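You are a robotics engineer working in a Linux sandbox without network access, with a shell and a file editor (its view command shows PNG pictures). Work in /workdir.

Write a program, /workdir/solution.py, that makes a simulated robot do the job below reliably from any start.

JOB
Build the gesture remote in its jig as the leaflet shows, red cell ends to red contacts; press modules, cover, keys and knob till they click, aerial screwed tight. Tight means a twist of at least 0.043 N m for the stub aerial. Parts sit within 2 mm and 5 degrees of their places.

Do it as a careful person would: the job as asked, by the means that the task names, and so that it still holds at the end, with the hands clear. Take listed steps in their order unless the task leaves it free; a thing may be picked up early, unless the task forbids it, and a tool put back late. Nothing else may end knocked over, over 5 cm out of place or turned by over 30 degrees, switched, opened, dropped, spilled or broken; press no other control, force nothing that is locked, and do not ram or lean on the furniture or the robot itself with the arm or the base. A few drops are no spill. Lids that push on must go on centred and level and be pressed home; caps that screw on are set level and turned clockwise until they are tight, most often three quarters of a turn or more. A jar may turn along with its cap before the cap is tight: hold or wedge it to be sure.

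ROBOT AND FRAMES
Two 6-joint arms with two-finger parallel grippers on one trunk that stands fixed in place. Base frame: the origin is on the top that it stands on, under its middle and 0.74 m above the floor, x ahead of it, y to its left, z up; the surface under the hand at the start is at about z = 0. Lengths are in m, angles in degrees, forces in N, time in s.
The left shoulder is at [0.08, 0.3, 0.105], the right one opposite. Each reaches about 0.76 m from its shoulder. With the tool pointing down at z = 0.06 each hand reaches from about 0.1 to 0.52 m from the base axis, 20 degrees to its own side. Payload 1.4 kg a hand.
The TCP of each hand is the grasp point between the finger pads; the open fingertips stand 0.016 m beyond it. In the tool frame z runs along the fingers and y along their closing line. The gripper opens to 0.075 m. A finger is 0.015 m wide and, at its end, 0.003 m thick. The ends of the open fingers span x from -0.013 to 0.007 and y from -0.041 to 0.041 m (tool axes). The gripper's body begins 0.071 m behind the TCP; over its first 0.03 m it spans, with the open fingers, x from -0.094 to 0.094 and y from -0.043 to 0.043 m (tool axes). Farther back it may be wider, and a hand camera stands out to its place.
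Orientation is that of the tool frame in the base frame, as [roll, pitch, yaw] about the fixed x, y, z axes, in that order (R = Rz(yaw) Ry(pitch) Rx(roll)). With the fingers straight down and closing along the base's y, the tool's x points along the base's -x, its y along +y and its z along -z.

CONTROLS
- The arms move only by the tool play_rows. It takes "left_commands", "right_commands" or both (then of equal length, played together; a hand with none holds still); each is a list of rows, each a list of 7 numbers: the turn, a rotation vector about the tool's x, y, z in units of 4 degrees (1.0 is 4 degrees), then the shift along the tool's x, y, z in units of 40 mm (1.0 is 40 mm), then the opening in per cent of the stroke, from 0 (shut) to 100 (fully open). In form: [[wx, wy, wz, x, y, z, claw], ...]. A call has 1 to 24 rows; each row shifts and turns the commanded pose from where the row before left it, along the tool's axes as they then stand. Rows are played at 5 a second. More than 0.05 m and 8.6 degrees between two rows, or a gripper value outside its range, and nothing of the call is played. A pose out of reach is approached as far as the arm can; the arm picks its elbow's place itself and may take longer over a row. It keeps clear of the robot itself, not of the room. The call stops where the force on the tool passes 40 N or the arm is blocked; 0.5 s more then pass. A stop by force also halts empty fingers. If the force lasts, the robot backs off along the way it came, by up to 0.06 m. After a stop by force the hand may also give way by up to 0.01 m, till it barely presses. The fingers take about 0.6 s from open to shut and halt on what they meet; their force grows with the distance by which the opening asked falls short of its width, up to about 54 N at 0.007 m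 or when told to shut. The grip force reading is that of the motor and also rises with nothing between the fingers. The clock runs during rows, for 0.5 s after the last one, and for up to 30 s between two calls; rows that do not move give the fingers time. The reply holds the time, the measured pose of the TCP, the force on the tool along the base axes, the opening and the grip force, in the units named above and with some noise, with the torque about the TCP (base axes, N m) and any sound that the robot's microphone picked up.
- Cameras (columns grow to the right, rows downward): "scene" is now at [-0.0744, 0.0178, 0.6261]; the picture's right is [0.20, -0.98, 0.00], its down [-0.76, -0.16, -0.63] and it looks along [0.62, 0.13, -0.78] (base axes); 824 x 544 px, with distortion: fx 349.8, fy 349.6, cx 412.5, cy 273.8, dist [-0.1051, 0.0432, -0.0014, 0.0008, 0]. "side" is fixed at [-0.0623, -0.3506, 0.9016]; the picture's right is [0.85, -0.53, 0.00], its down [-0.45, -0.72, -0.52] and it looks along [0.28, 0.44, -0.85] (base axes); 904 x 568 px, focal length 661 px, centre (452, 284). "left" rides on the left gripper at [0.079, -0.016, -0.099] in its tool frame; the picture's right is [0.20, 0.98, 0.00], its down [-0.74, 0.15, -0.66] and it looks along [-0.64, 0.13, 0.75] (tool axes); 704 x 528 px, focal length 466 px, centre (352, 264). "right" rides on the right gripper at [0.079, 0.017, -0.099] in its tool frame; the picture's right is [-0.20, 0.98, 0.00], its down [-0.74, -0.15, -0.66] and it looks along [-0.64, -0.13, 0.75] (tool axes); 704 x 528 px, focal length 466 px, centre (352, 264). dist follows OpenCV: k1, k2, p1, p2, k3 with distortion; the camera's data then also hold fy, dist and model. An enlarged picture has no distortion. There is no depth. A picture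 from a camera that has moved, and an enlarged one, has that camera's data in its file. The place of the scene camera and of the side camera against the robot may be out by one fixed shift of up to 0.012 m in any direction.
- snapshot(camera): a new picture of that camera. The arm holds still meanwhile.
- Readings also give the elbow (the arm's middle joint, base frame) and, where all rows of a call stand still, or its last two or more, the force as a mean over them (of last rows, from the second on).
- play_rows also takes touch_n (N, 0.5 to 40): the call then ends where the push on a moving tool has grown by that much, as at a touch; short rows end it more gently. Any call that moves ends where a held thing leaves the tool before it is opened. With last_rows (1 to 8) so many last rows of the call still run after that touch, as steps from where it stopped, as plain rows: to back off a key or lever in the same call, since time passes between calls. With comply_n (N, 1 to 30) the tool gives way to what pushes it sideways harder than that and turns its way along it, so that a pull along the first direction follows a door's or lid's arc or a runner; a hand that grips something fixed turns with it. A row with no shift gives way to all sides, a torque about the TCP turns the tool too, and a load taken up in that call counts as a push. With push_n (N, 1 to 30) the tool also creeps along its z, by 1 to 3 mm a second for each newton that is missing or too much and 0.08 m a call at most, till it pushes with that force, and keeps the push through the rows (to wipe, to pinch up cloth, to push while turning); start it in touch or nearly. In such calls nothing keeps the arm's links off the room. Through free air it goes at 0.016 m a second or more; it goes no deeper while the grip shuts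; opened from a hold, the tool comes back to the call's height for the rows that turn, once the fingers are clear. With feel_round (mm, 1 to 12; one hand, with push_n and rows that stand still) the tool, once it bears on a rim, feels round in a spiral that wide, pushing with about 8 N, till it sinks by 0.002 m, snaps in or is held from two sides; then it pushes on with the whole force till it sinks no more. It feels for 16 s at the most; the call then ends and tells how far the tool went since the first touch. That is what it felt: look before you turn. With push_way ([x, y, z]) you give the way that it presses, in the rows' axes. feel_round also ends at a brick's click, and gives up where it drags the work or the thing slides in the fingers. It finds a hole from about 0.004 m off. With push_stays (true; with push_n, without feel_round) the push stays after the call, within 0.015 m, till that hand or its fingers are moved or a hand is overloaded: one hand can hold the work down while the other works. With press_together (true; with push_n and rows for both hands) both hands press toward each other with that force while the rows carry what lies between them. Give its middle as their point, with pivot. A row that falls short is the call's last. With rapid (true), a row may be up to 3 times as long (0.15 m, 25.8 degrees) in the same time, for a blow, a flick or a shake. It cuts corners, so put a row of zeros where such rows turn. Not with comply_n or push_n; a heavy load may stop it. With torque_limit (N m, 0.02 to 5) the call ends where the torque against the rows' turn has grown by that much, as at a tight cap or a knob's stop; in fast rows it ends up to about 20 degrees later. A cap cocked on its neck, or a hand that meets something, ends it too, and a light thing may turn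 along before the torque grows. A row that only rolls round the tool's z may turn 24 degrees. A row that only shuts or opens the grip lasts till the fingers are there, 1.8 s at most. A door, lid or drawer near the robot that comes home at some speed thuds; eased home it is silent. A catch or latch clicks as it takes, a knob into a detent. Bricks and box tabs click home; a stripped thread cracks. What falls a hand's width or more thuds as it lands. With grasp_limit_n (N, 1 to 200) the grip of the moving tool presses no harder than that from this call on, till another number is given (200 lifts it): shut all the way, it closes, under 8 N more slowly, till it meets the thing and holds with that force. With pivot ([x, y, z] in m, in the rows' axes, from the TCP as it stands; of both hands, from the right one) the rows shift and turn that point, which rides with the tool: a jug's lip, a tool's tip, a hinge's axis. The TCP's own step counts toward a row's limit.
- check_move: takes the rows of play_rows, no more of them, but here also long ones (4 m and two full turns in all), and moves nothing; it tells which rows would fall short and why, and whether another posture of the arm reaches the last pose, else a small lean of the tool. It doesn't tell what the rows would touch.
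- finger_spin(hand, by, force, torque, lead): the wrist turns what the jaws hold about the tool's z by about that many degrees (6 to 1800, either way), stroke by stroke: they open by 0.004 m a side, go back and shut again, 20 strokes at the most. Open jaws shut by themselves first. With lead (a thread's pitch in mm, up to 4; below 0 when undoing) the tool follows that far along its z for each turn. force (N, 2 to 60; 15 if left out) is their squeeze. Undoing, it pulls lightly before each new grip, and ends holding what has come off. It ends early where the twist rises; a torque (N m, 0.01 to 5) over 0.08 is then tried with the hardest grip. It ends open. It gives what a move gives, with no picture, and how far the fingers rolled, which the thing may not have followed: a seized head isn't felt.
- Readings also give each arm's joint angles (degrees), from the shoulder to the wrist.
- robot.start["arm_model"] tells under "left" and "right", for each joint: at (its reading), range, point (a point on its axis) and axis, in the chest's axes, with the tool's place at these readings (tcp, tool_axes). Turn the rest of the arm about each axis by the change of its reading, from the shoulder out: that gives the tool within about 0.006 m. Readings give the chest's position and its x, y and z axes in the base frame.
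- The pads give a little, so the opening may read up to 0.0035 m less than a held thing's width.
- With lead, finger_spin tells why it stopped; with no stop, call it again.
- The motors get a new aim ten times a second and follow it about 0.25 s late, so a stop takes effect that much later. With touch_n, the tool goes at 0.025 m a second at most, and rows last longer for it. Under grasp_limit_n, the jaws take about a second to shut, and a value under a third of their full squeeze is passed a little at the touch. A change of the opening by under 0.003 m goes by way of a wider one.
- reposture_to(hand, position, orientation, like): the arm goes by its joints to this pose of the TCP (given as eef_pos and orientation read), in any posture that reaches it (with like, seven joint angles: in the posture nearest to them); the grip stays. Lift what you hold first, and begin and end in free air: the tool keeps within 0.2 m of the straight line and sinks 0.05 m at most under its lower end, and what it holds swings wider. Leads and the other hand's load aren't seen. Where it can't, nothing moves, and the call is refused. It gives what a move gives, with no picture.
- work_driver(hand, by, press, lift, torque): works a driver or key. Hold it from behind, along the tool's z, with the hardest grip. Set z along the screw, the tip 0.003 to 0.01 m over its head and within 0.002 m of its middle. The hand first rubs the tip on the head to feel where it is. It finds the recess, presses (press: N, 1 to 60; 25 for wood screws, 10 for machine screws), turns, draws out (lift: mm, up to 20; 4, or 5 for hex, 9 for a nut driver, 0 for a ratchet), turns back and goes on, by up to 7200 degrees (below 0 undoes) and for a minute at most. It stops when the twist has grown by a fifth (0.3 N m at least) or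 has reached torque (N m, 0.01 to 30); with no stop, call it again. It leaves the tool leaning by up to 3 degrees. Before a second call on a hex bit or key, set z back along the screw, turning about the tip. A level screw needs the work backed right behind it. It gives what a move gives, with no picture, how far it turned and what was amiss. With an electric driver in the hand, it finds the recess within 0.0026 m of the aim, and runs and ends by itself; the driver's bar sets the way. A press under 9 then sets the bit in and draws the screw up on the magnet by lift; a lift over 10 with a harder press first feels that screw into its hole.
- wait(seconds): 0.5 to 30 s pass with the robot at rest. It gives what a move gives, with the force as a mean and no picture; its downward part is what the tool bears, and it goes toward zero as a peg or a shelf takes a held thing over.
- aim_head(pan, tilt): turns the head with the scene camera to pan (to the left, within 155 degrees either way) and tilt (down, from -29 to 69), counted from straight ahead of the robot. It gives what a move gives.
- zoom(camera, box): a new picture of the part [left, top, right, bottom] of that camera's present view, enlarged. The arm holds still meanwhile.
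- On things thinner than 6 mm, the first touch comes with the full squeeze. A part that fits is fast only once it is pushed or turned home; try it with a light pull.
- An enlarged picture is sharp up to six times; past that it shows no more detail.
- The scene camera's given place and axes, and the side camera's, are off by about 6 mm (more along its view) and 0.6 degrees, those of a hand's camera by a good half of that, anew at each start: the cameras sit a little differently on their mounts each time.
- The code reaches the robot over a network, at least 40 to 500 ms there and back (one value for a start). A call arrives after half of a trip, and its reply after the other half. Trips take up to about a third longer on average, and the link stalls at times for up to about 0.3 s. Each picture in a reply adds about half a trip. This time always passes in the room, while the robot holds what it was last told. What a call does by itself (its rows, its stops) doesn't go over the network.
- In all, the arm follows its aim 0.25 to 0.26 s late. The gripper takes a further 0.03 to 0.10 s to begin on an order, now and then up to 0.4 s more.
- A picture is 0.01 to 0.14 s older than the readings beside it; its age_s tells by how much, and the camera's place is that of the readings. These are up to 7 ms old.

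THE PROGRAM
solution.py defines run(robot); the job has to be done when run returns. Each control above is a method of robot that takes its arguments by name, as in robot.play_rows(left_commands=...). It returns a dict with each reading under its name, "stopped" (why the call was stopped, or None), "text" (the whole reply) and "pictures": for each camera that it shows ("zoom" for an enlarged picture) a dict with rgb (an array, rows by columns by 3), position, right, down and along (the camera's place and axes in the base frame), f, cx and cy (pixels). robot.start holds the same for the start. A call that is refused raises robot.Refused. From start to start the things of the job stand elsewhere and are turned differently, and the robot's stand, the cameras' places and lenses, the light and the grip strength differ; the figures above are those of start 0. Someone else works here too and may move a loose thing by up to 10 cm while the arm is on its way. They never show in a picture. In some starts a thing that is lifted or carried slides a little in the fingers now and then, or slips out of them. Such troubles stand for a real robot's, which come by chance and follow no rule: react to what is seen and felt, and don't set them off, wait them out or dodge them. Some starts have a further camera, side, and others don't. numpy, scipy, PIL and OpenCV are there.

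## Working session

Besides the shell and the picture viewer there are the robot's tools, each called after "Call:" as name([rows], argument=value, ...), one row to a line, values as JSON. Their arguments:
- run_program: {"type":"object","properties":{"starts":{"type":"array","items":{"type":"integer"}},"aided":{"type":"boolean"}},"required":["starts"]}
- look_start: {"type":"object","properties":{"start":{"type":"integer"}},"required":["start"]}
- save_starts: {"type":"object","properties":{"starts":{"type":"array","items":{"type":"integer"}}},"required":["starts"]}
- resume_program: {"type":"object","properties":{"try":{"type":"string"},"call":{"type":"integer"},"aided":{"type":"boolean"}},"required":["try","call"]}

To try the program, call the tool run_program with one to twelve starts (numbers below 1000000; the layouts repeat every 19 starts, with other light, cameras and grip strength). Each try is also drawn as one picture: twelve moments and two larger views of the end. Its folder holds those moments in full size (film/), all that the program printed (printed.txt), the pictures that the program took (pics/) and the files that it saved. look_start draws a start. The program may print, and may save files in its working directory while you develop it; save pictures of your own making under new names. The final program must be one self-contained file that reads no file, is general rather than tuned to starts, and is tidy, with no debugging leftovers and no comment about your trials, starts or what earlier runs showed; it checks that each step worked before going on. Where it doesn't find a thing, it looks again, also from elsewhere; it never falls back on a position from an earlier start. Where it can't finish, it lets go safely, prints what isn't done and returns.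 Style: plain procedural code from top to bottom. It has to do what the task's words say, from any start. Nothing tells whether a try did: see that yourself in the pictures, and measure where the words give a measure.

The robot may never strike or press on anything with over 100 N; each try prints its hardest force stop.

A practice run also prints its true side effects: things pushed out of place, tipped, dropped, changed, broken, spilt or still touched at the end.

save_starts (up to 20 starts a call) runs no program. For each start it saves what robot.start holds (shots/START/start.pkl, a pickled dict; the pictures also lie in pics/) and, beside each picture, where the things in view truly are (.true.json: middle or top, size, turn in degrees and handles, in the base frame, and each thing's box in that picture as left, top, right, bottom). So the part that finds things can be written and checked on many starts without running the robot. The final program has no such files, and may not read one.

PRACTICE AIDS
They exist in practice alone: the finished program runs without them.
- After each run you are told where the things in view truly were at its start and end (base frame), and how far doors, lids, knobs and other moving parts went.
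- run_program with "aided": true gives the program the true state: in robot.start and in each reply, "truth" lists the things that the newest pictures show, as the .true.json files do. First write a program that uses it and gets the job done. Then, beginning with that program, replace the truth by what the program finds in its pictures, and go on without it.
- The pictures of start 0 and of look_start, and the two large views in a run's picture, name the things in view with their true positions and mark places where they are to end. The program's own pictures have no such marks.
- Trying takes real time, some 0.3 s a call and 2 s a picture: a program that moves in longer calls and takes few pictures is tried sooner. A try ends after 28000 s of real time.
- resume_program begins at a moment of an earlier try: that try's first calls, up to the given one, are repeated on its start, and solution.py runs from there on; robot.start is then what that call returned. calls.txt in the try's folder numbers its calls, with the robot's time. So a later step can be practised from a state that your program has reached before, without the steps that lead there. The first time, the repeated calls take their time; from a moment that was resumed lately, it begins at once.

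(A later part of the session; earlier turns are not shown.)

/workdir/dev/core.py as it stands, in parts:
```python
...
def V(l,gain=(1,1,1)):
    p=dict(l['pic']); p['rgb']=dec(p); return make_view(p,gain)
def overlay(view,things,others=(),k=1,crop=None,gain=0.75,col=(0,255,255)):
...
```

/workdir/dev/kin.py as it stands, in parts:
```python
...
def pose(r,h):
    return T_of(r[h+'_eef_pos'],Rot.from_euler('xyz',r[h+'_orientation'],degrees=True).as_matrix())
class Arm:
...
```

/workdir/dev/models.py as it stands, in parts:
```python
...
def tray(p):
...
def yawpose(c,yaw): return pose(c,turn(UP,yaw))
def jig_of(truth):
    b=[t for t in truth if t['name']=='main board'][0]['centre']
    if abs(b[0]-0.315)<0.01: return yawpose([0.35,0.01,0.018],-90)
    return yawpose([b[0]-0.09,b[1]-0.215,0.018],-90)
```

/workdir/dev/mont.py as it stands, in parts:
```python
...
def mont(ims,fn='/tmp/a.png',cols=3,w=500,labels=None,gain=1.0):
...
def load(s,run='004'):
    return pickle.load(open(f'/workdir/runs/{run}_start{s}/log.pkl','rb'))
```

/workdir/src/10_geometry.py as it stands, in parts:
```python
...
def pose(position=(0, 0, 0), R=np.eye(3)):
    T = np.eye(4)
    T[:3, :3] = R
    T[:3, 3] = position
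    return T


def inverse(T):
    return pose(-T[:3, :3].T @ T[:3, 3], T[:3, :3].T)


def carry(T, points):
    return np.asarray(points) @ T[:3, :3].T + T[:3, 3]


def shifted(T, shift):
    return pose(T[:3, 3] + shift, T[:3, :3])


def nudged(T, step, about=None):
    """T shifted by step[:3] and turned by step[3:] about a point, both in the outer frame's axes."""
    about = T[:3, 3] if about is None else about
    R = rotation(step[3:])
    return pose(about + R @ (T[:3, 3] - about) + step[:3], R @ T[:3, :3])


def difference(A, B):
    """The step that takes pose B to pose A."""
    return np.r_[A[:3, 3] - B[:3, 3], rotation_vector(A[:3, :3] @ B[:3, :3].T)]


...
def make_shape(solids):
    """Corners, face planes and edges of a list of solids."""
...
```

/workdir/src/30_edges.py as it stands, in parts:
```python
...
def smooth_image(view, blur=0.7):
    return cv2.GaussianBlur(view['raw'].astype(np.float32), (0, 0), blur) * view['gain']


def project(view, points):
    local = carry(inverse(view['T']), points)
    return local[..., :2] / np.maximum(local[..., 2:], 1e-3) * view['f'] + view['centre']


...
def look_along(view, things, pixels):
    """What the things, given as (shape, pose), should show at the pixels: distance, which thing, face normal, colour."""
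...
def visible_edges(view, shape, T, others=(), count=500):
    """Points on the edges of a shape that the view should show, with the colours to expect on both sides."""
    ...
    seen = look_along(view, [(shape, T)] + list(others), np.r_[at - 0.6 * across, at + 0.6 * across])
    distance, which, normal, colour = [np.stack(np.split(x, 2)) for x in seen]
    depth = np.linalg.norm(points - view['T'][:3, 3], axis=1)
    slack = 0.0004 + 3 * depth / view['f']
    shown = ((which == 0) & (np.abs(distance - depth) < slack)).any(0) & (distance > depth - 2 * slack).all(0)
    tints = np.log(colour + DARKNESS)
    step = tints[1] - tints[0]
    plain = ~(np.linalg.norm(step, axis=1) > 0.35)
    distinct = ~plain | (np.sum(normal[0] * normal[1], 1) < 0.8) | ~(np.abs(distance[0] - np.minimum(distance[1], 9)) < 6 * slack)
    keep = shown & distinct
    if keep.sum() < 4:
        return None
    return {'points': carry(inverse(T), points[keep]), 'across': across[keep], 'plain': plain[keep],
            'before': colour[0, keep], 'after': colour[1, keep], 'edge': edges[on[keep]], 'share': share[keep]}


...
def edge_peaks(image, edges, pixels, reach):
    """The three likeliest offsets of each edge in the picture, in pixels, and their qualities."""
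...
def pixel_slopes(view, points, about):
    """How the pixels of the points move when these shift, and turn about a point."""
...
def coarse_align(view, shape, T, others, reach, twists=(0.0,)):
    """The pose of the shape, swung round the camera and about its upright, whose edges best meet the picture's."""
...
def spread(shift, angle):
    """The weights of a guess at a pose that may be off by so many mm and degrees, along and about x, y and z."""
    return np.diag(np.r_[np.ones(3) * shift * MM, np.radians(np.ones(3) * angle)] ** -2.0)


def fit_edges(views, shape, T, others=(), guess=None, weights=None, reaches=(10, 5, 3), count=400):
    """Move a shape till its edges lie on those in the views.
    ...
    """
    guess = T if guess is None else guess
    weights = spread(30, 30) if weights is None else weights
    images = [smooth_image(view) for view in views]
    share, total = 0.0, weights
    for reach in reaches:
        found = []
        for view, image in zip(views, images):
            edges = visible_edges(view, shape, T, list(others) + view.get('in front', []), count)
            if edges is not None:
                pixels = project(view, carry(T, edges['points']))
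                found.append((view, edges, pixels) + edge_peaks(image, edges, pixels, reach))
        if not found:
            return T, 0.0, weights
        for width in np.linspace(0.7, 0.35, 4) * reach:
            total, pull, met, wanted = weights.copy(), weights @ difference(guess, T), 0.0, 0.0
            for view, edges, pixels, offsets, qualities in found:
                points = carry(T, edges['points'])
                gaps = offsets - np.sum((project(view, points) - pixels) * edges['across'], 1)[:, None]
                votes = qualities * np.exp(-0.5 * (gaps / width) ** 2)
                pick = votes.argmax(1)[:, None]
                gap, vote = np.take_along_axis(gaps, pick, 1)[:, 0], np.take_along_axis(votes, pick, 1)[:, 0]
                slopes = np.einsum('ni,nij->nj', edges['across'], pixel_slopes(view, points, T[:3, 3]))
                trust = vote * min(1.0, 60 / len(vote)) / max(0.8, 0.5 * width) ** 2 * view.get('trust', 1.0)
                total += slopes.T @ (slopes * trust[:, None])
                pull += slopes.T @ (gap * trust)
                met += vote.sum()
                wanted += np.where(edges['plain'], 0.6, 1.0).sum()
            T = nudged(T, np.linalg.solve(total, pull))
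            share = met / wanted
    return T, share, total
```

View /tmp/a.png

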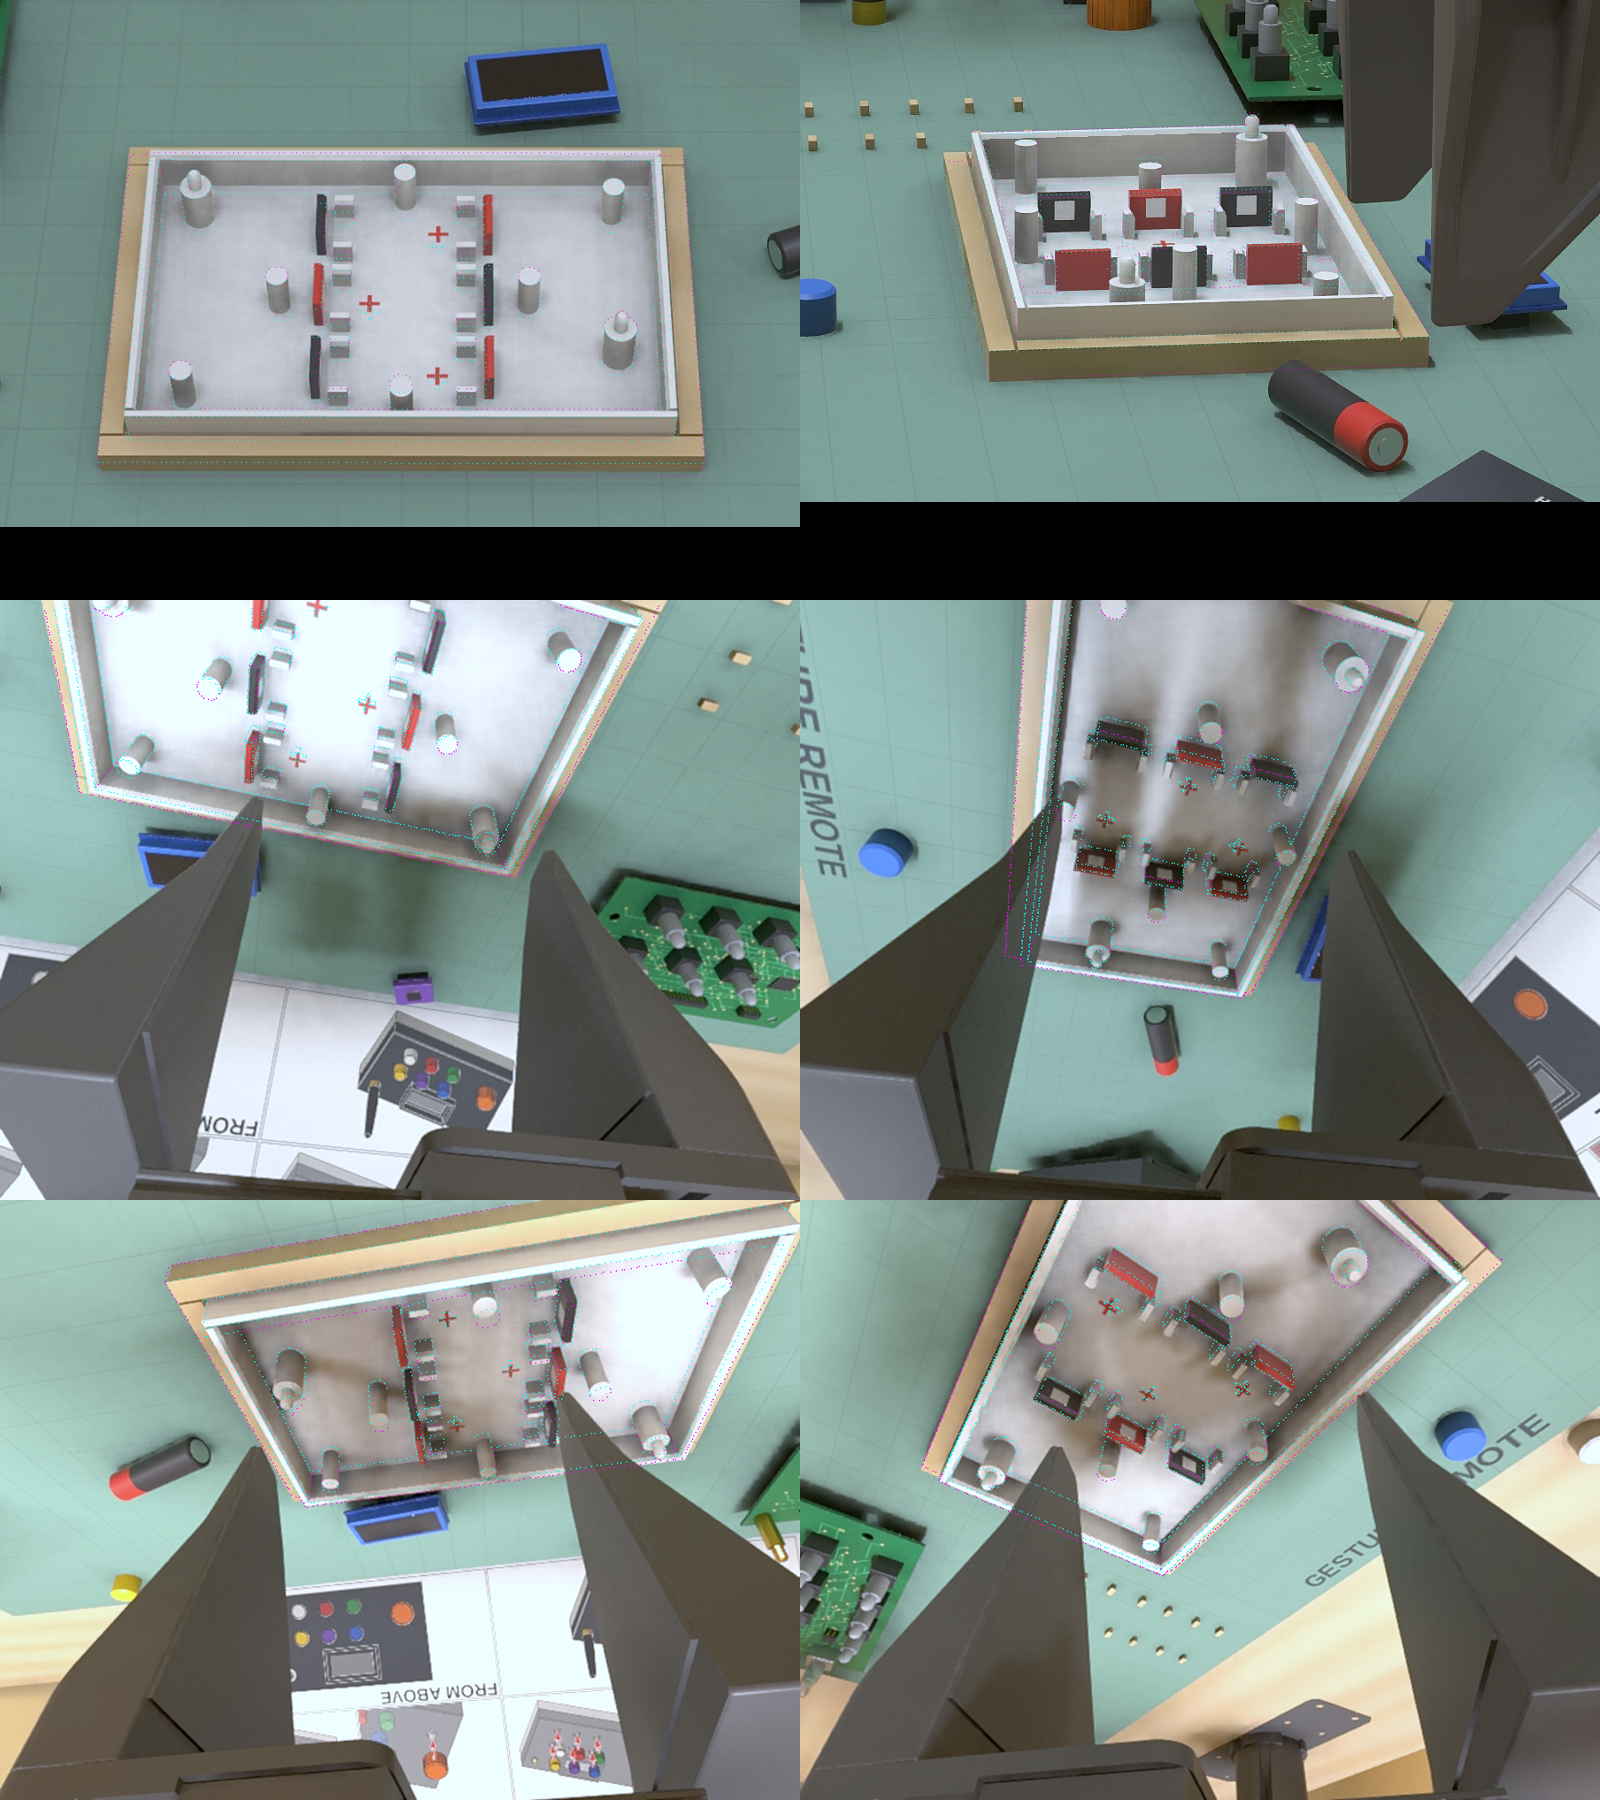

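```bash
cd /workdir/dev; cat > ba.py <<'EOF'
from models import *
def corners_of(solids): return np.vstack([np.vstack([a,b]) for _,a,b in solids])*MM
def bundle(fn,p,names,obs,reaches=(8,6,5,4,3,3,2),psig=3.0,count=700):
    """obs: list of dict(view,pose key,others,args); poses: dict key->[T,guess,weights]"""
    obs,poses=obs; keys=list(poses); p=dict(p); p0=dict(p); n=len(names); N=n+6*len(keys)
    for o in obs: o.setdefault('img',smooth_image(o['view']))
    for reach in reaches:
        H=np.zeros((N,N)); g=np.zeros(N); H[:n,:n]=np.eye(n)/psig**2; g[:n]=[(p0[k]-p[k])/psig**2 for k in names]; cache={}; sh_=[]
        for i,k in enumerate(keys):
            T,G,W=poses[k]; s=slice(n+6*i,n+6*i+6); H[s,s]+=W; g[s]+=W@difference(G,T)
        for o in obs:
            a=o.get('args',())
            if a not in cache:
                c0=corners_of(fn(p,*a)); cache[a]=(make_shape(fn(p,*a)),np.array([(corners_of(fn({**p,k:p[k]+.01},*a))-c0)/.01 for k in names]))
            sh,dC=cache[a]; T=poses[o['key']][0]; v=o['view']
            e=visible_edges(v,sh,T,o['others']+v.get('in front',[]),count)
            if e is None: continue
            X=carry(T,e['points']); px=project(v,X); r=max(2,int(reach*o.get('k',1))); off,q=edge_peaks(o['img'],e,px,r)
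            votes=q*np.exp(-.5*(off/(.6*r))**2); k=votes.argmax(1)[:,None]; gap=np.take_along_axis(off,k,1)[:,0]; w=np.take_along_axis(votes,k,1)[:,0]
            o['share']=w.sum()/np.where(e['plain'],.6,1).sum(); sh_.append(o['share'])
            S=np.einsum('ni,nij->nj',e['across'],pixel_slopes(v,X,T[:3,3]))
            dX=(dC[:,e['edge'][:,0]]*(1-e['share'])+dC[:,e['edge'][:,1]]*e['share'])@T[:3,:3].T
            Jm=np.c_[np.einsum('pnk,nk->np',dX,S[:,:3]),S]; i=keys.index(o['key']); idx=np.r_[0:n,n+6*i:n+6*i+6]
            w=w*0.3/o.get('k',1)**2
            H[np.ix_(idx,idx)]+=Jm.T@(Jm*w[:,None]); g[idx]+=Jm.T@(gap*w)
        d=np.linalg.solve(H,g)*1.3
        for j,k in enumerate(names): p[k]+=d[j]
        for i,k in enumerate(keys): poses[k][0]=nudged(poses[k][0],d[n+6*i:n+6*i+6])
    sd=np.sqrt(np.diag(np.linalg.inv(H))[:n])
    print('share %.2f'%np.mean(sh_),' '.join(f'{k}={p[k]:.2f}'+(f'(~{s:.1f})' if s>.25 else '') for k,s in zip(names,sd)))
    return p
GAIN=(0.92,1,1.2)
F0=dict(z0=16,z1=6,z2=-10,z3=-35,z4=-58,a0=6.5,a1=7,a2=8,a3=10,a4=12,b0=-5,b1=-14,b2=-28,b3=-48,b4=-75,t0=2.5,t1=4,t2=7,t3=16,t4=25,i0=0,i1=0,i2=0.3,i3=1.5,i4=2.5)
def fingers(p,w):
    s=[]
    for k in (1,-1):
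        R=[np.array([[p[f'a{i}'],k*(w/2+p[f'i{i}']),p[f'z{i}']],[p[f'b{i}'],k*(w/2+p[f'i{i}']),p[f'z{i}']],[p[f'b{i}'],k*(w/2+p[f't{i}']),p[f'z{i}']],[p[f'a{i}'],k*(w/2+p[f't{i}']),p[f'z{i}']]],float) for i in range(5)]
        s+=[('finger',R[i+1],R[i]) for i in range(4)]
    return s
def toolpose(r,h): return pose(r[h+'_eef_pos'],Rotation.from_euler('xyz',r[h+'_orientation'],degrees=True).as_matrix())
EOF
cat > t2.py <<'EOF'
from ba import *
obs=[];poses={}
for s in (2,3,7,8):
    L=load(s)['log']; n=0
    for i,l in enumerate(L):
        if l['tag'].startswith('fingers'):
            h=l['cam']; v=V(l,GAIN); T=toolpose(l['r'],h); w=l['r'][h+'_grip_width']*1000
            v['T']=inverse(T)@v['T']; key=(s,h)
            if key not in poses: print(key,v['T'][:3,3]*1000,v['T'][:3,2],w)
            poses[key]=[np.eye(4),np.eye(4),spread(2.5,0.5)]
            obs.append(dict(view=v,key=key,others=[],args=(round(w,1),),k=1))
        if l['tag']=='hand':
            h='left' if n<8 and i<62 else 'right'; n+=1
            if s in(2,8) and h=='left':
                v=V(l,GAIN); T=toolpose(l['r'],h); key=(s,i); sh=make_shape(fingers(F0,75))
                T2=coarse_align(v,sh,T,[],40); poses[key]=[T2,T,spread(10,3)]
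                obs.append(dict(view=v,key=key,others=[],args=(75,),k=1))
names=[k for k in F0 if k not in('z0','i0','z1','z2','z3')]
for key in poses:
    if isinstance(key[1],str):
        o=[o for o in obs if o['key']==key][0]; poses[key][0]=coarse_align(o['view'],make_shape(fingers(F0,*o['args'])),np.eye(4),[],20)
p=bundle(fingers,F0,names,(obs,poses),reaches=(20,16,12,10,8,8,6,6,5,4,3,3))
for k in poses:
    if isinstance(k[1],str): print(k,difference(poses[k][0],poses[k][1])*[1e3,1e3,1e3,57.3,57.3,57.3])
I=[obs[i] for i in (0,3,4)]+[o for o in obs if o['key'][0]==8 and not isinstance(o['key'][1],str)][1::2][:3]
mont([overlay(o['view'],[(make_shape(fingers(p,*o['args'])),poses[o['key']][0])]) for o in I],cols=3,w=600)
pickle.dump(p,open('fing.pkl','wb'))
EOF
python3 t2.py
```

```text
(2, 'left') [ 78.67 -16.36 -99.28] [-0.64  0.13  0.76] 75.1
(2, 'right') [ 78.67  15.87 -98.64] [-0.64 -0.13  0.76] 75.1
(3, 'left') [ 79.11 -16.17 -99.37] [-0.64  0.13  0.75] 74.89999999999999
(3, 'right') [ 78.3  16.3 -98.6] [-0.64 -0.13  0.75] 74.89999999999999
(7, 'left') [ 79.23 -15.85 -99.38] [-0.64  0.13  0.75] 74.89999999999999
(7, 'right') [ 79.12  16.49 -98.54] [-0.64 -0.13  0.75] 74.89999999999999
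(8, 'left') [ 78.81 -16.12 -99.52] [-0.64  0.13  0.75] 74.89999999999999
(8, 'right') [ 78.76  16.83 -98.6 ] [-0.64 -0.13  0.75] 74.89999999999999
share 0.35 z4=-57.45 a0=6.88(~0.6) a1=6.99(~0.6) a2=7.47(~0.6) a3=8.39(~0.6) a4=8.24(~0.6) b0=-4.88(~0.7) b1=-13.13(~0.6) b2=-26.68(~0.6) b3=-48.55(~0.6) b4=-76.25(~0.6) t0=1.84 t1=4.06 t2=6.24 t3=15.77 t4=24.68 i1=-0.30 i2=0.39 i3=1.42 i4=2.90
(2, 'left') [ 1.23 -0.71 -2.47 -1.21  0.91 -0.54]
(2, 'right') [ 2.56  0.44 -4.79  0.59  0.66  0.4 ]
(3, 'left') [ 1.34  0.04 -1.98 -1.02  0.03  0.13]
(3, 'right') [-1.39 -0.23 -3.93  0.78  1.51  0.79]
(7, 'left') [-3.49  0.99 -1.78 -1.07 -0.11 -0.94]
(7, 'right') [ 1.15 -0.95 -2.77  0.67  0.24  0.68]
(8, 'left') [-0.26  1.04 -1.87 -0.84 -0.09 -0.69]
(8, 'right') [ 2.07  3.07 -2.31  0.09 -0.02  0.11]
```

View /tmp/a.png

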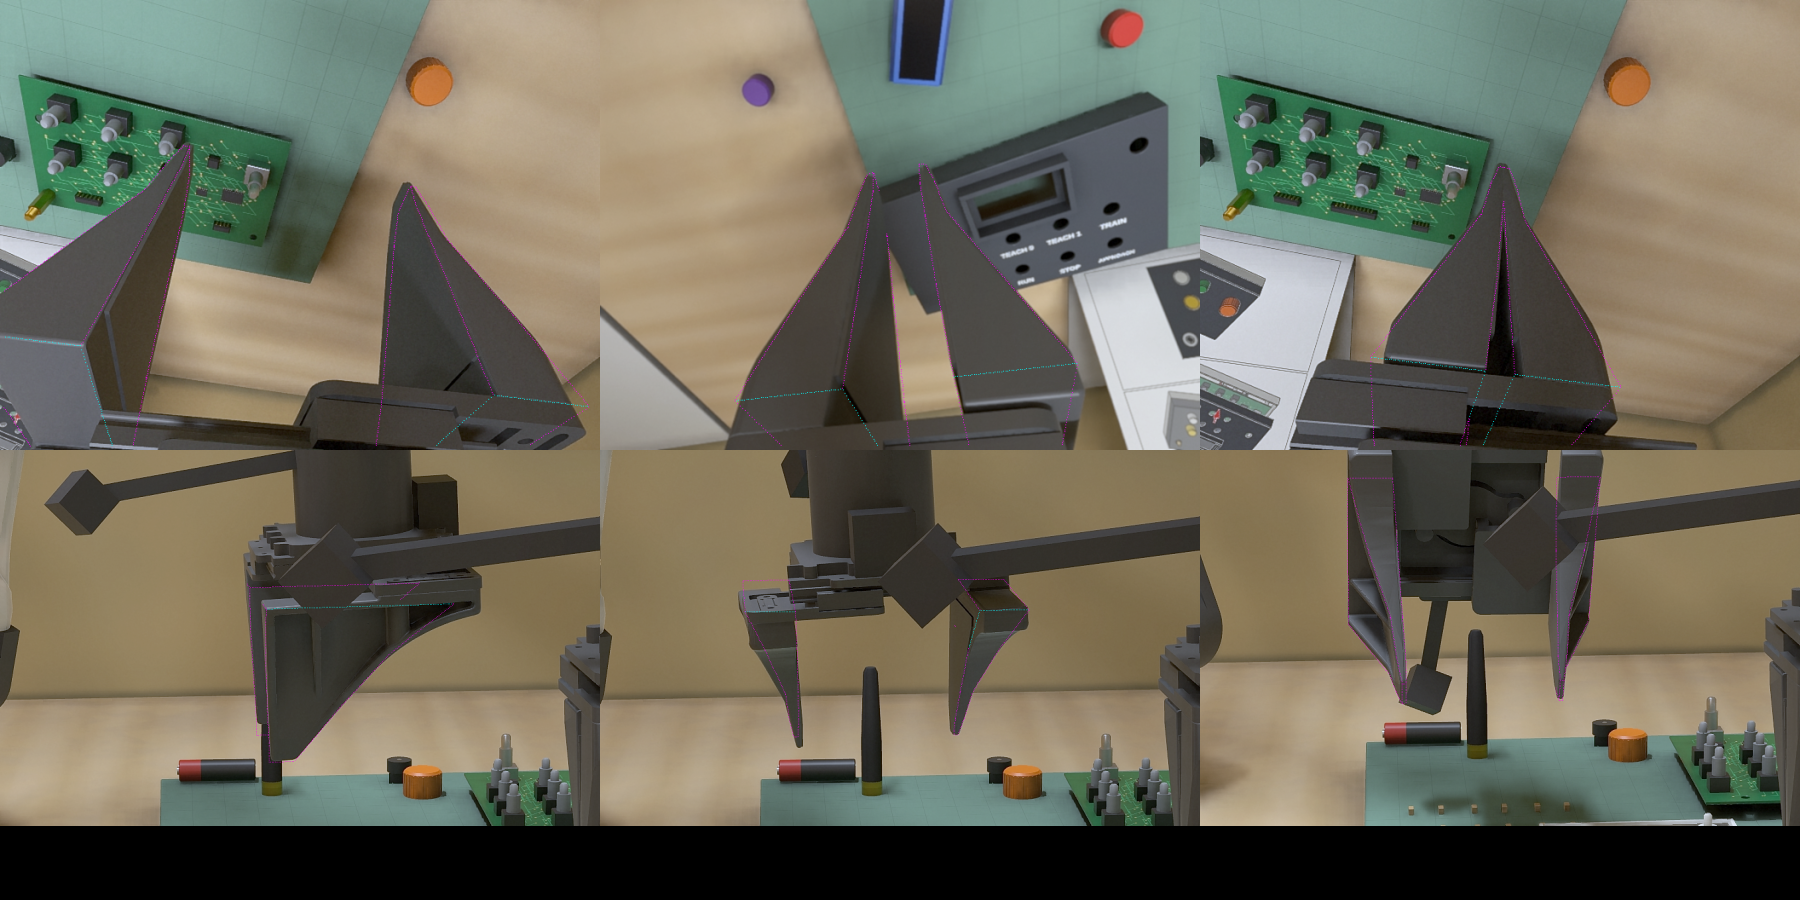

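```bash
cd /workdir/dev; cat >> ba.py <<'EOF'
def hand_cover(l,v,grow=1.0):
    h=l['cam']
    if h in('left','right'):
        p=pickle.load(open('/workdir/dev/fing.pkl','rb')); T=toolpose(l['r'],h); w=l['r'][h+'_grip_width']*1000
        s=fingers(p,w)+[box('finger',-25,0,-75,-56,95,140)]
        sh=make_shape(s); T=coarse_align(v,make_shape(s[:-1]),T,[],20); T,_,_=fit_edges([v],make_shape(s[:-1]),T,weights=spread(3,1))
        v['in front']=[(sh,T)]
def truthpose(t):
    T=yawpose(t['centre'],t['yaw']); return shifted(T,[0,0,-t['size'][2]/2])
EOF
cat > t3.py <<'EOF'
from ba import *
import sys
what=sys.argv[1]; fn={'tray':tray,'main board':board,'remote cover':cover}[what]
try: P=pickle.load(open('P.pkl','rb'))
except: P=dict(P0)
P={**P0,**P}
for a in sys.argv[2:]: k,v=a.split('='); P[k]=float(v)
obs=[];poses={}
for s in (2,3,7,8):
    D=load(s);L=D['log']; J=jig_of(D['start']['truth']); sh=make_shape(fn(P))
    G=J if what=='tray' else truthpose([t for t in D['start']['truth'] if t['name']==what][0])
    for i,l in enumerate(L):
        if l['tag']==what:
            v=V(l,GAIN if s!=2 else (0.7,1,1.4)); hand_cover(l,v); oth=[(MAT,J),(GROUND,np.eye(4))]
            T=coarse_align(v,sh,G,oth+v.get('in front',[]),70,(-4,0,4) if s!=8 or what!='remote cover' else (0,))
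            T,sc,_=fit_edges([v],sh,T,oth,reaches=(14,8,5,3))
            if sc<0.25 or (s==8 and what=='remote cover'): print('skip',s,i,round(sc,2),end='; '); continue
            d=difference(T,G); v['T']=G@inverse(T)@v['T']; v['in front']=[(a,G@inverse(T)@b) for a,b in v.get('in front',[])]
            poses[s,i]=[G,G,spread(30,10)]; obs.append(dict(view=v,key=(s,i),others=oth))
names={'tray':'th tt fl jw jd jh jt ph pd px py pmx pmy qd qy pind pinh cx cy ch ct cw kx ky kh kw kt plx','main board':'px py qy k0 kp ky0 ky1 sw sh sd s2 s3d s3 nx ny nw nh nd n2 n3d n3 ax ay ad a2 a3d a3 hy hh hd h1x h1w h2w h3x h3w h3y h1y bzx bzy bzw c1x c1y c1w c1d c2x c2y c2w c2d ch1 hole',
 'remote cover':'vh vw vd vt vy vhole vwx vwy k0 kp ky0 ky1 nx ny ax ay'}[what].split()
P=bundle(fn,P,names,(obs,poses),reaches=(10,8,7,6,5,4,3,3,3,2))
pickle.dump(P,open('P.pkl','wb')); sh=make_shape(fn(P))
I=[o for o in obs if o['key'][0]==8 or what=='remote cover' and o['key'][0]==7][:3]+[obs[3]]
mont([overlay(o['view'],[(sh,poses[o['key']][0])],k=2) for o in I],cols=2,w=900,fn=f'/tmp/{what[-3:]}.png')
EOF
python3 t3.py tray fl=4.5 ch=17 kh=12 th=21 pinh=30 ph=23; python3 t3.py "main board"; python3 t3.py "remote cover"
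```

```text
skip 2 8 0.05; skip 2 22 0.06; skip 2 23 0.08; skip 2 24 0.05; skip 2 25 0.11; skip 2 26 0.12; skip 2 27 0.11; skip 2 28 0.07; skip 2 29 0.06; skip 2 30 0.11; skip 2 31 0.06; skip 2 55 0.07; skip 2 56 0.1; skip 2 57 0.09; skip 2 58 0.1; skip 2 59 0.12; skip 2 60 0.08; skip 2 61 0.07; skip 2 62 0.09; skip 2 63 0.12; skip 2 64 0.06; skip 3 56 0.24; skip 3 57 0.13; skip 3 62 0.24; skip 3 65 0.24; skip 7 10 0.23; skip 7 64 0.22; skip 8 7 0.21; share 0.61 th=17.47 tt=3.62 fl=3.49 jw=184.74 jd=120.82 jh=8.83 jt=7.25 ph=18.96 pd=7.07 px=67.76 py=35.87 pmx=39.85 pmy=41.86 qd=10.12 qy=-20.02 pind=4.26 pinh=25.00 cx=27.05 cy=27.90 ch=14.68 ct=2.94 cw=15.90 kx=19.93 ky=8.84 kh=10.51 kw=5.97 kt=3.35 plx=10.92
skip 2 11 0.18; skip 2 32 0.14; skip 2 33 0.16; skip 2 34 0.15; skip 3 13 0.15; skip 3 37 0.22; skip 7 2 0.24; skip 7 12 0.23; skip 7 36 0.22; skip 7 38 0.24; skip 8 9 0.19; skip 8 30 0.2; skip 8 32 0.24; share 0.38 px=67.76(~3.0) py=35.87(~3.0) qy=-20.02(~3.0) k0=-8.41 kp=30.13 ky0=-4.64 ky1=-34.06 sw=11.98 sh=10.22 sd=8.07 s2=20.07 s3d=4.65 s3=25.57 nx=-60.57 ny=-20.72 nw=14.21 nh=9.00(~0.3) nd=8.33 n2=20.07(~0.3) n3d=5.88 n3=28.14(~0.4) ax=69.03 ay=33.89(~0.3) ad=7.91(~0.3) a2=20.57(~0.4) a3d=5.28(~0.4) a3=28.77(~0.5) hy=27.83 hh=7.30 hd=3.61 h1x=-45.17(~0.3) h1w=11.77(~0.5) h2w=29.97(~0.4) h3x=43.03 h3w=15.76(~0.4) h3y=29.87 h1y=29.82(~0.3) bzx=-33.48 bzy=-20.81 bzw=5.99 c1x=-48.44 c1y=3.80 c1w=14.53(~0.3) c1d=9.65(~0.3) c2x=-28.39 c2y=5.91 c2w=7.47(~0.4) c2d=5.44(~0.4) ch1=1.73(~0.3) hole=5.50(~3.0)
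skip 2 15 0.12; skip 2 77 0.15; skip 2 78 0.17; skip 8 6 0.13; skip 8 13 0.09; skip 8 63 0.52; skip 8 64 0.31; skip 8 65 0.55; share 0.68 vh=25.83 vw=60.15 vd=36.05 vt=3.00 vy=27.96 vhole=10.00(~3.0) vwx=46.00(~3.0) vwy=24.01(~3.0) k0=-8.41(~3.0) kp=30.13(~3.0) ky0=-4.64(~3.0) ky1=-34.06(~3.0) nx=-60.57(~3.0) ny=-20.72(~3.0) ax=69.03(~3.0) ay=33.89(~3.0)
```

View /tmp/ray.png

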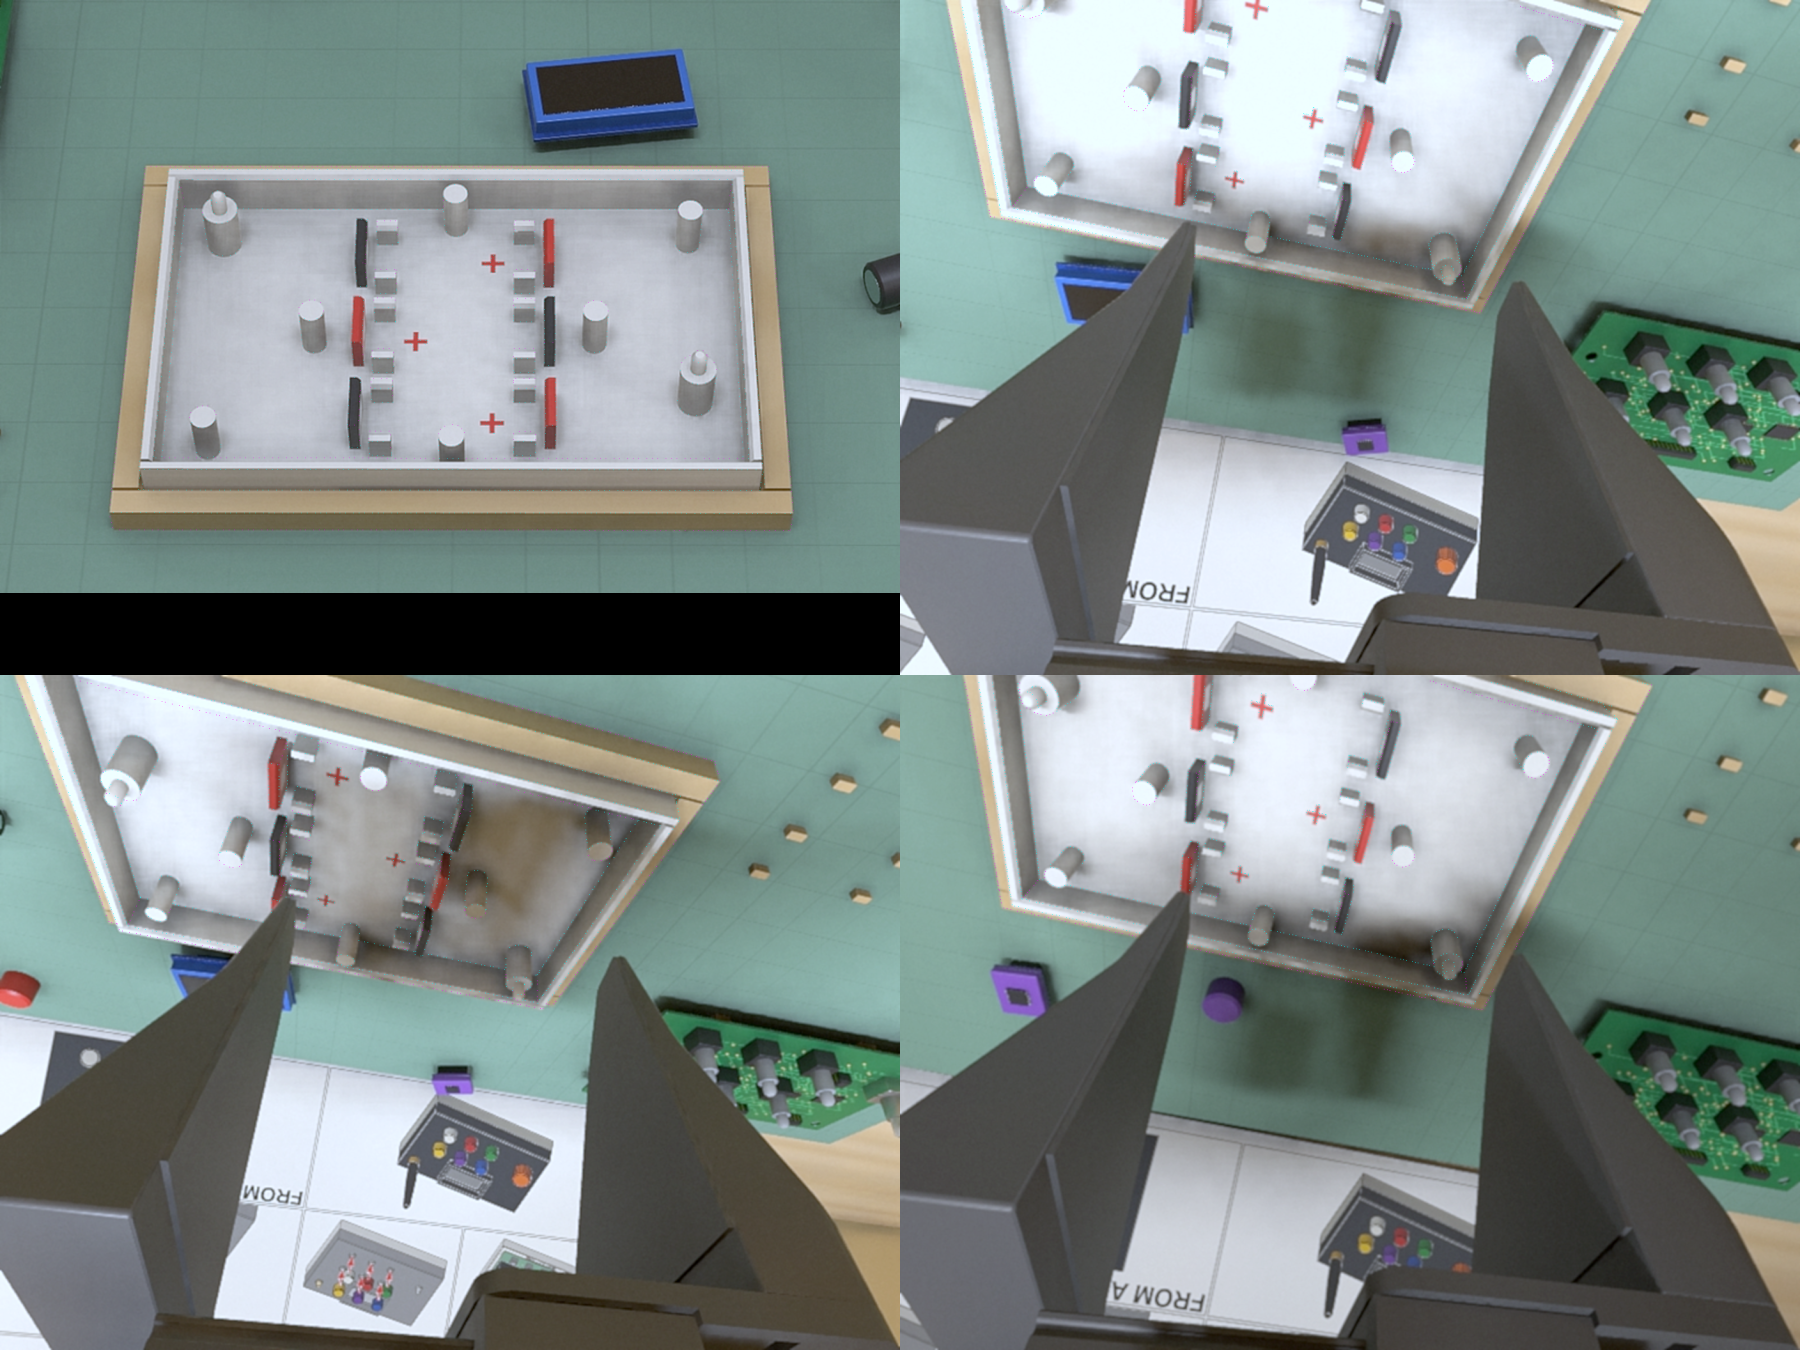

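View /tmp/ard.png

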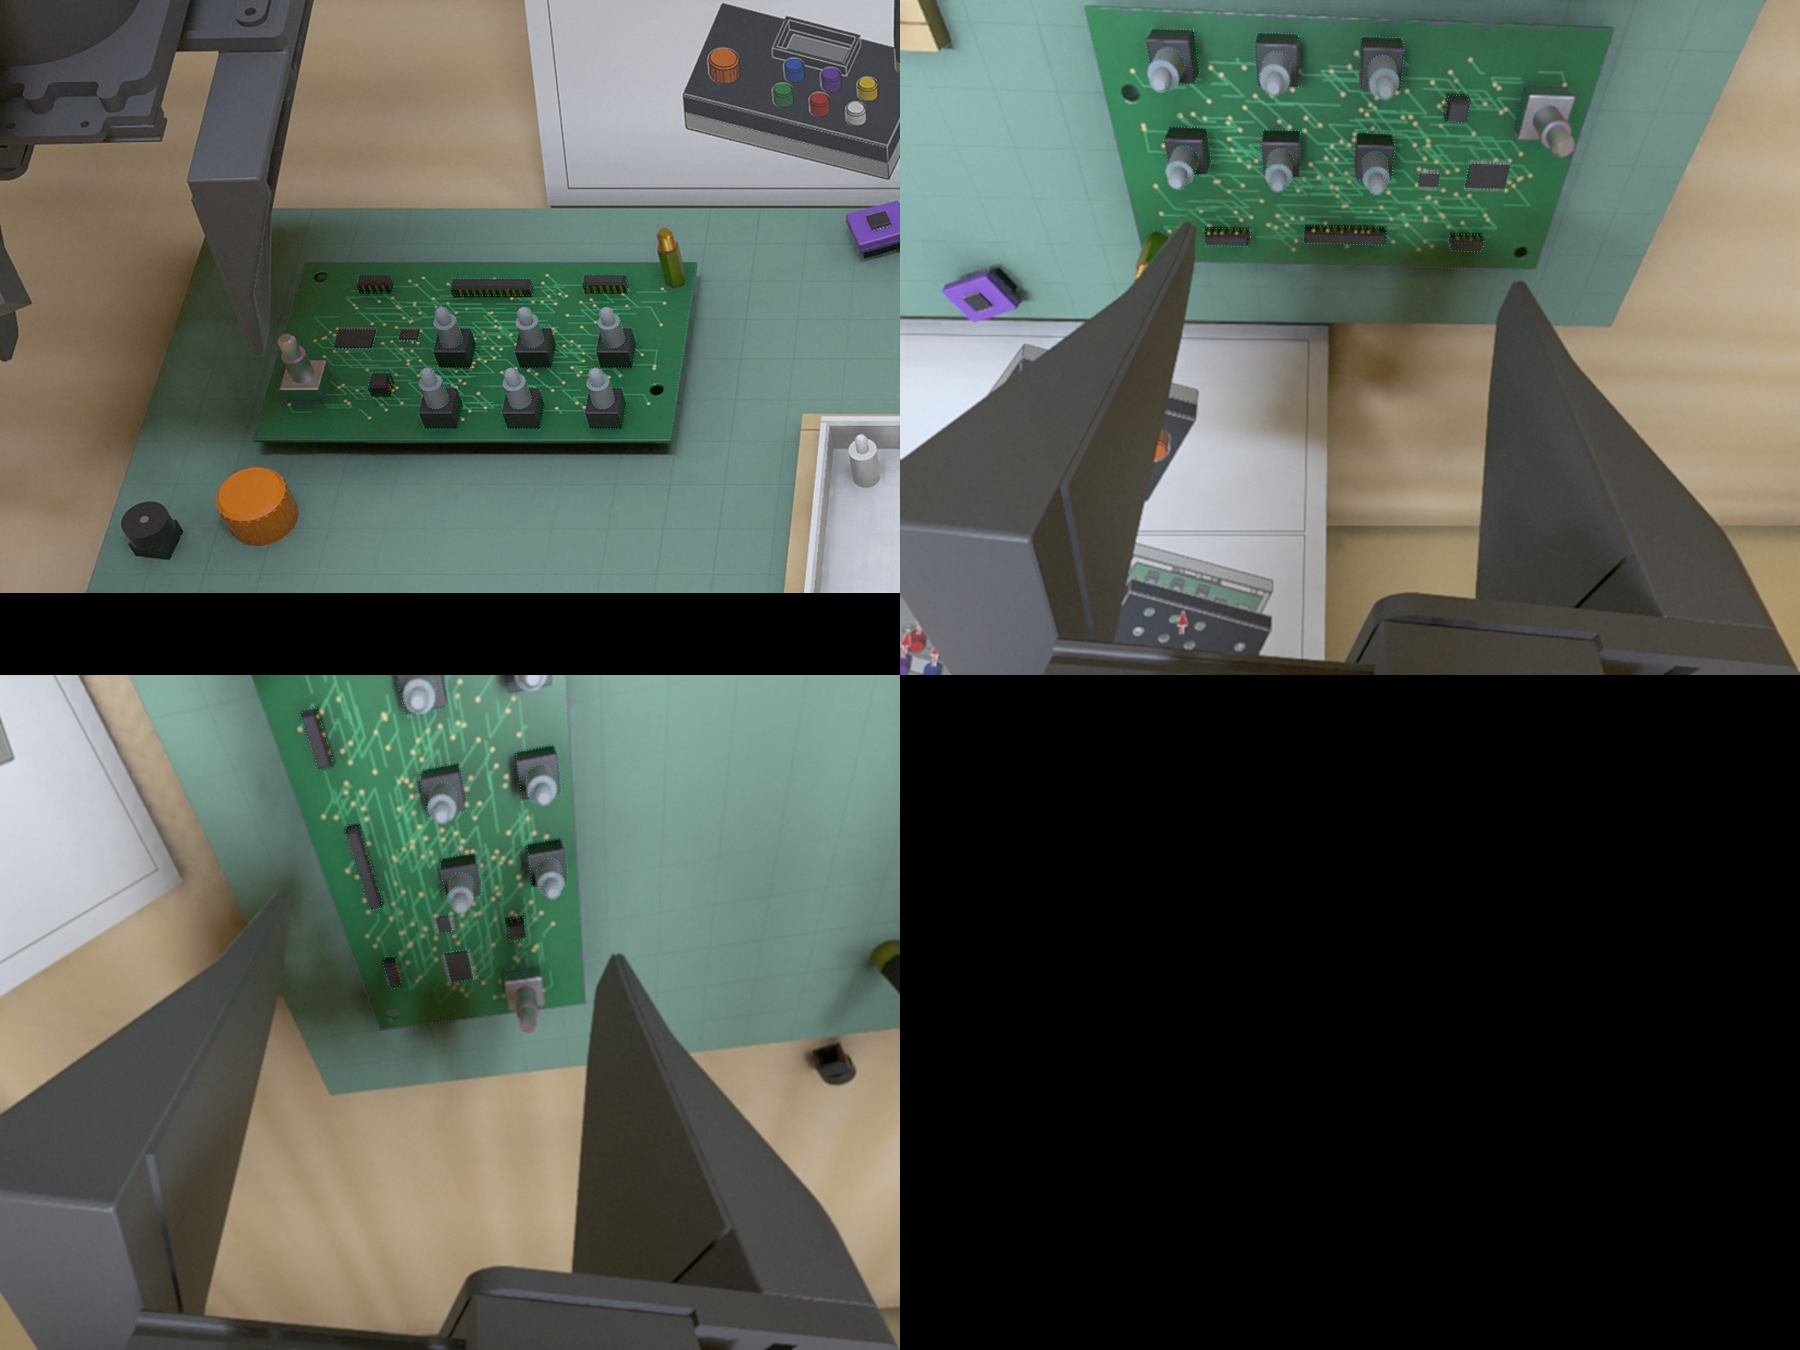

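```bash
cd /workdir; python3 - <<'EOF'
import re
s=open('src/30_edges.py').read()
s=s.replace("""    distinct = ~plain | (np.sum(normal[0] * normal[1], 1) < 0.8) | ~(np.abs(distance[0] - np.minimum(distance[1], 9)) < 6 * slack)
""","""    distinct = (~plain | (np.sum(normal[0] * normal[1], 1) < 0.8) | (np.isnan(colour[0, :, 0]) != np.isnan(colour[1, :, 0]))
                | ~(np.abs(distance[0] - np.minimum(distance[1], 9)) < 6 * slack))
""")
open('src/30_edges.py','w').write(s)
EOF
cd dev; cat > t4.py <<'EOF'
from ba import *
P=pickle.load(open('P.pkl','rb')); sh=make_shape(tray(P))
for s in (2,3,7,8):
    D=load(s);L=D['log']; J=jig_of(D['start']['truth']); R={}
    for i,l in enumerate(L):
        if l['tag']=='tray':
            v=V(l); hand_cover(l,v); oth=[(MAT,J),(GROUND,np.eye(4))]
            T=coarse_align(v,sh,J,oth+v.get('in front',[]),70,(-4,0,4))
            g=np.stack(np.meshgrid(np.arange(10,700,12),np.arange(10,400,12)),-1).reshape(-1,2)
            d,w,n,c=look_along(v,[(sh,T),(MAT,T),(GROUND,np.eye(4))]+v.get('in front',[]),g)
            im=v['raw'][g[:,1],g[:,0]].astype(float); row=[]
            for k,m in (('tray',(w==0)&(c[:,2]>180)),('mat',w==1)):
                x=im[m]; x=x[x.sum(1)>np.median(x.sum(1))]; x=x[x.max(1)<250]
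                x=np.median(x,0) if len(x)>10 else np.ones(3)*np.nan; row+=[x[1],np.log(x[0]/x[1]),np.log(x[2]/x[1])]
            R.setdefault(l['cam'],[]).append(row)
    for k,r in R.items(): print(s,k,np.nanmedian(r,0),np.nanstd(r,0))
EOF
python3 t4.py 2>&1 | grep -v -i warn
```

```text
2 scene [155.     0.28  -0.23  96.5    0.01  -0.38] [0. 0. 0. 0. 0. 0.]
2 side [156.     0.05  -0.14 100.    -0.25  -0.27] [0. 0. 0. 0. 0. 0.]
2 left [207.5    0.05  -0.12 134.    -0.23  -0.25] [34.03  0.01  0.02  9.46  0.01  0.01]
2 right [201.25   0.06  -0.15 131.5   -0.22  -0.3 ] [26.4   0.01  0.02 11.96  0.01  0.01]
3 scene [173.     0.03  -0.13 107.    -0.27  -0.25] [0. 0. 0. 0. 0. 0.]
3 side [195.     0.01  -0.11 122.    -0.29  -0.24] [0. 0. 0. 0. 0. 0.]
3 left [207.     0.05  -0.13 137.    -0.22  -0.26] [27.16  0.01  0.01 16.42  0.01  0.01]
3 right [162.75   0.05  -0.16 111.5   -0.24  -0.3 ] [32.69  0.01  0.02  5.98  0.    0.01]
7 scene [199.     0.08  -0.07 127.    -0.21  -0.2 ] [0. 0. 0. 0. 0. 0.]
7 side [199.     0.04  -0.08 131.    -0.24  -0.2 ] [0. 0. 0. 0. 0. 0.]
7 left [210.75   0.05  -0.07 135.5   -0.23  -0.19] [32.79  0.02  0.02 11.42  0.01  0.01]
7 right [194.5    0.07  -0.11 159.    -0.22  -0.22] [39.72  0.03  0.02  8.5   0.01  0.  ]
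8 scene [185.     0.06  -0.11 116.    -0.23  -0.24] [0. 0. 0. 0. 0. 0.]
8 side [199.     0.03  -0.12 132.    -0.25  -0.25] [0. 0. 0. 0. 0. 0.]
8 left [214.     0.03  -0.11 157.    -0.24  -0.22] [31.48  0.02  0.02 11.32  0.01  0.01]
8 right [195.5    0.1   -0.15 185.5   -0.19  -0.25] [18.08  0.02  0.04  8.67  0.    0.01]
```

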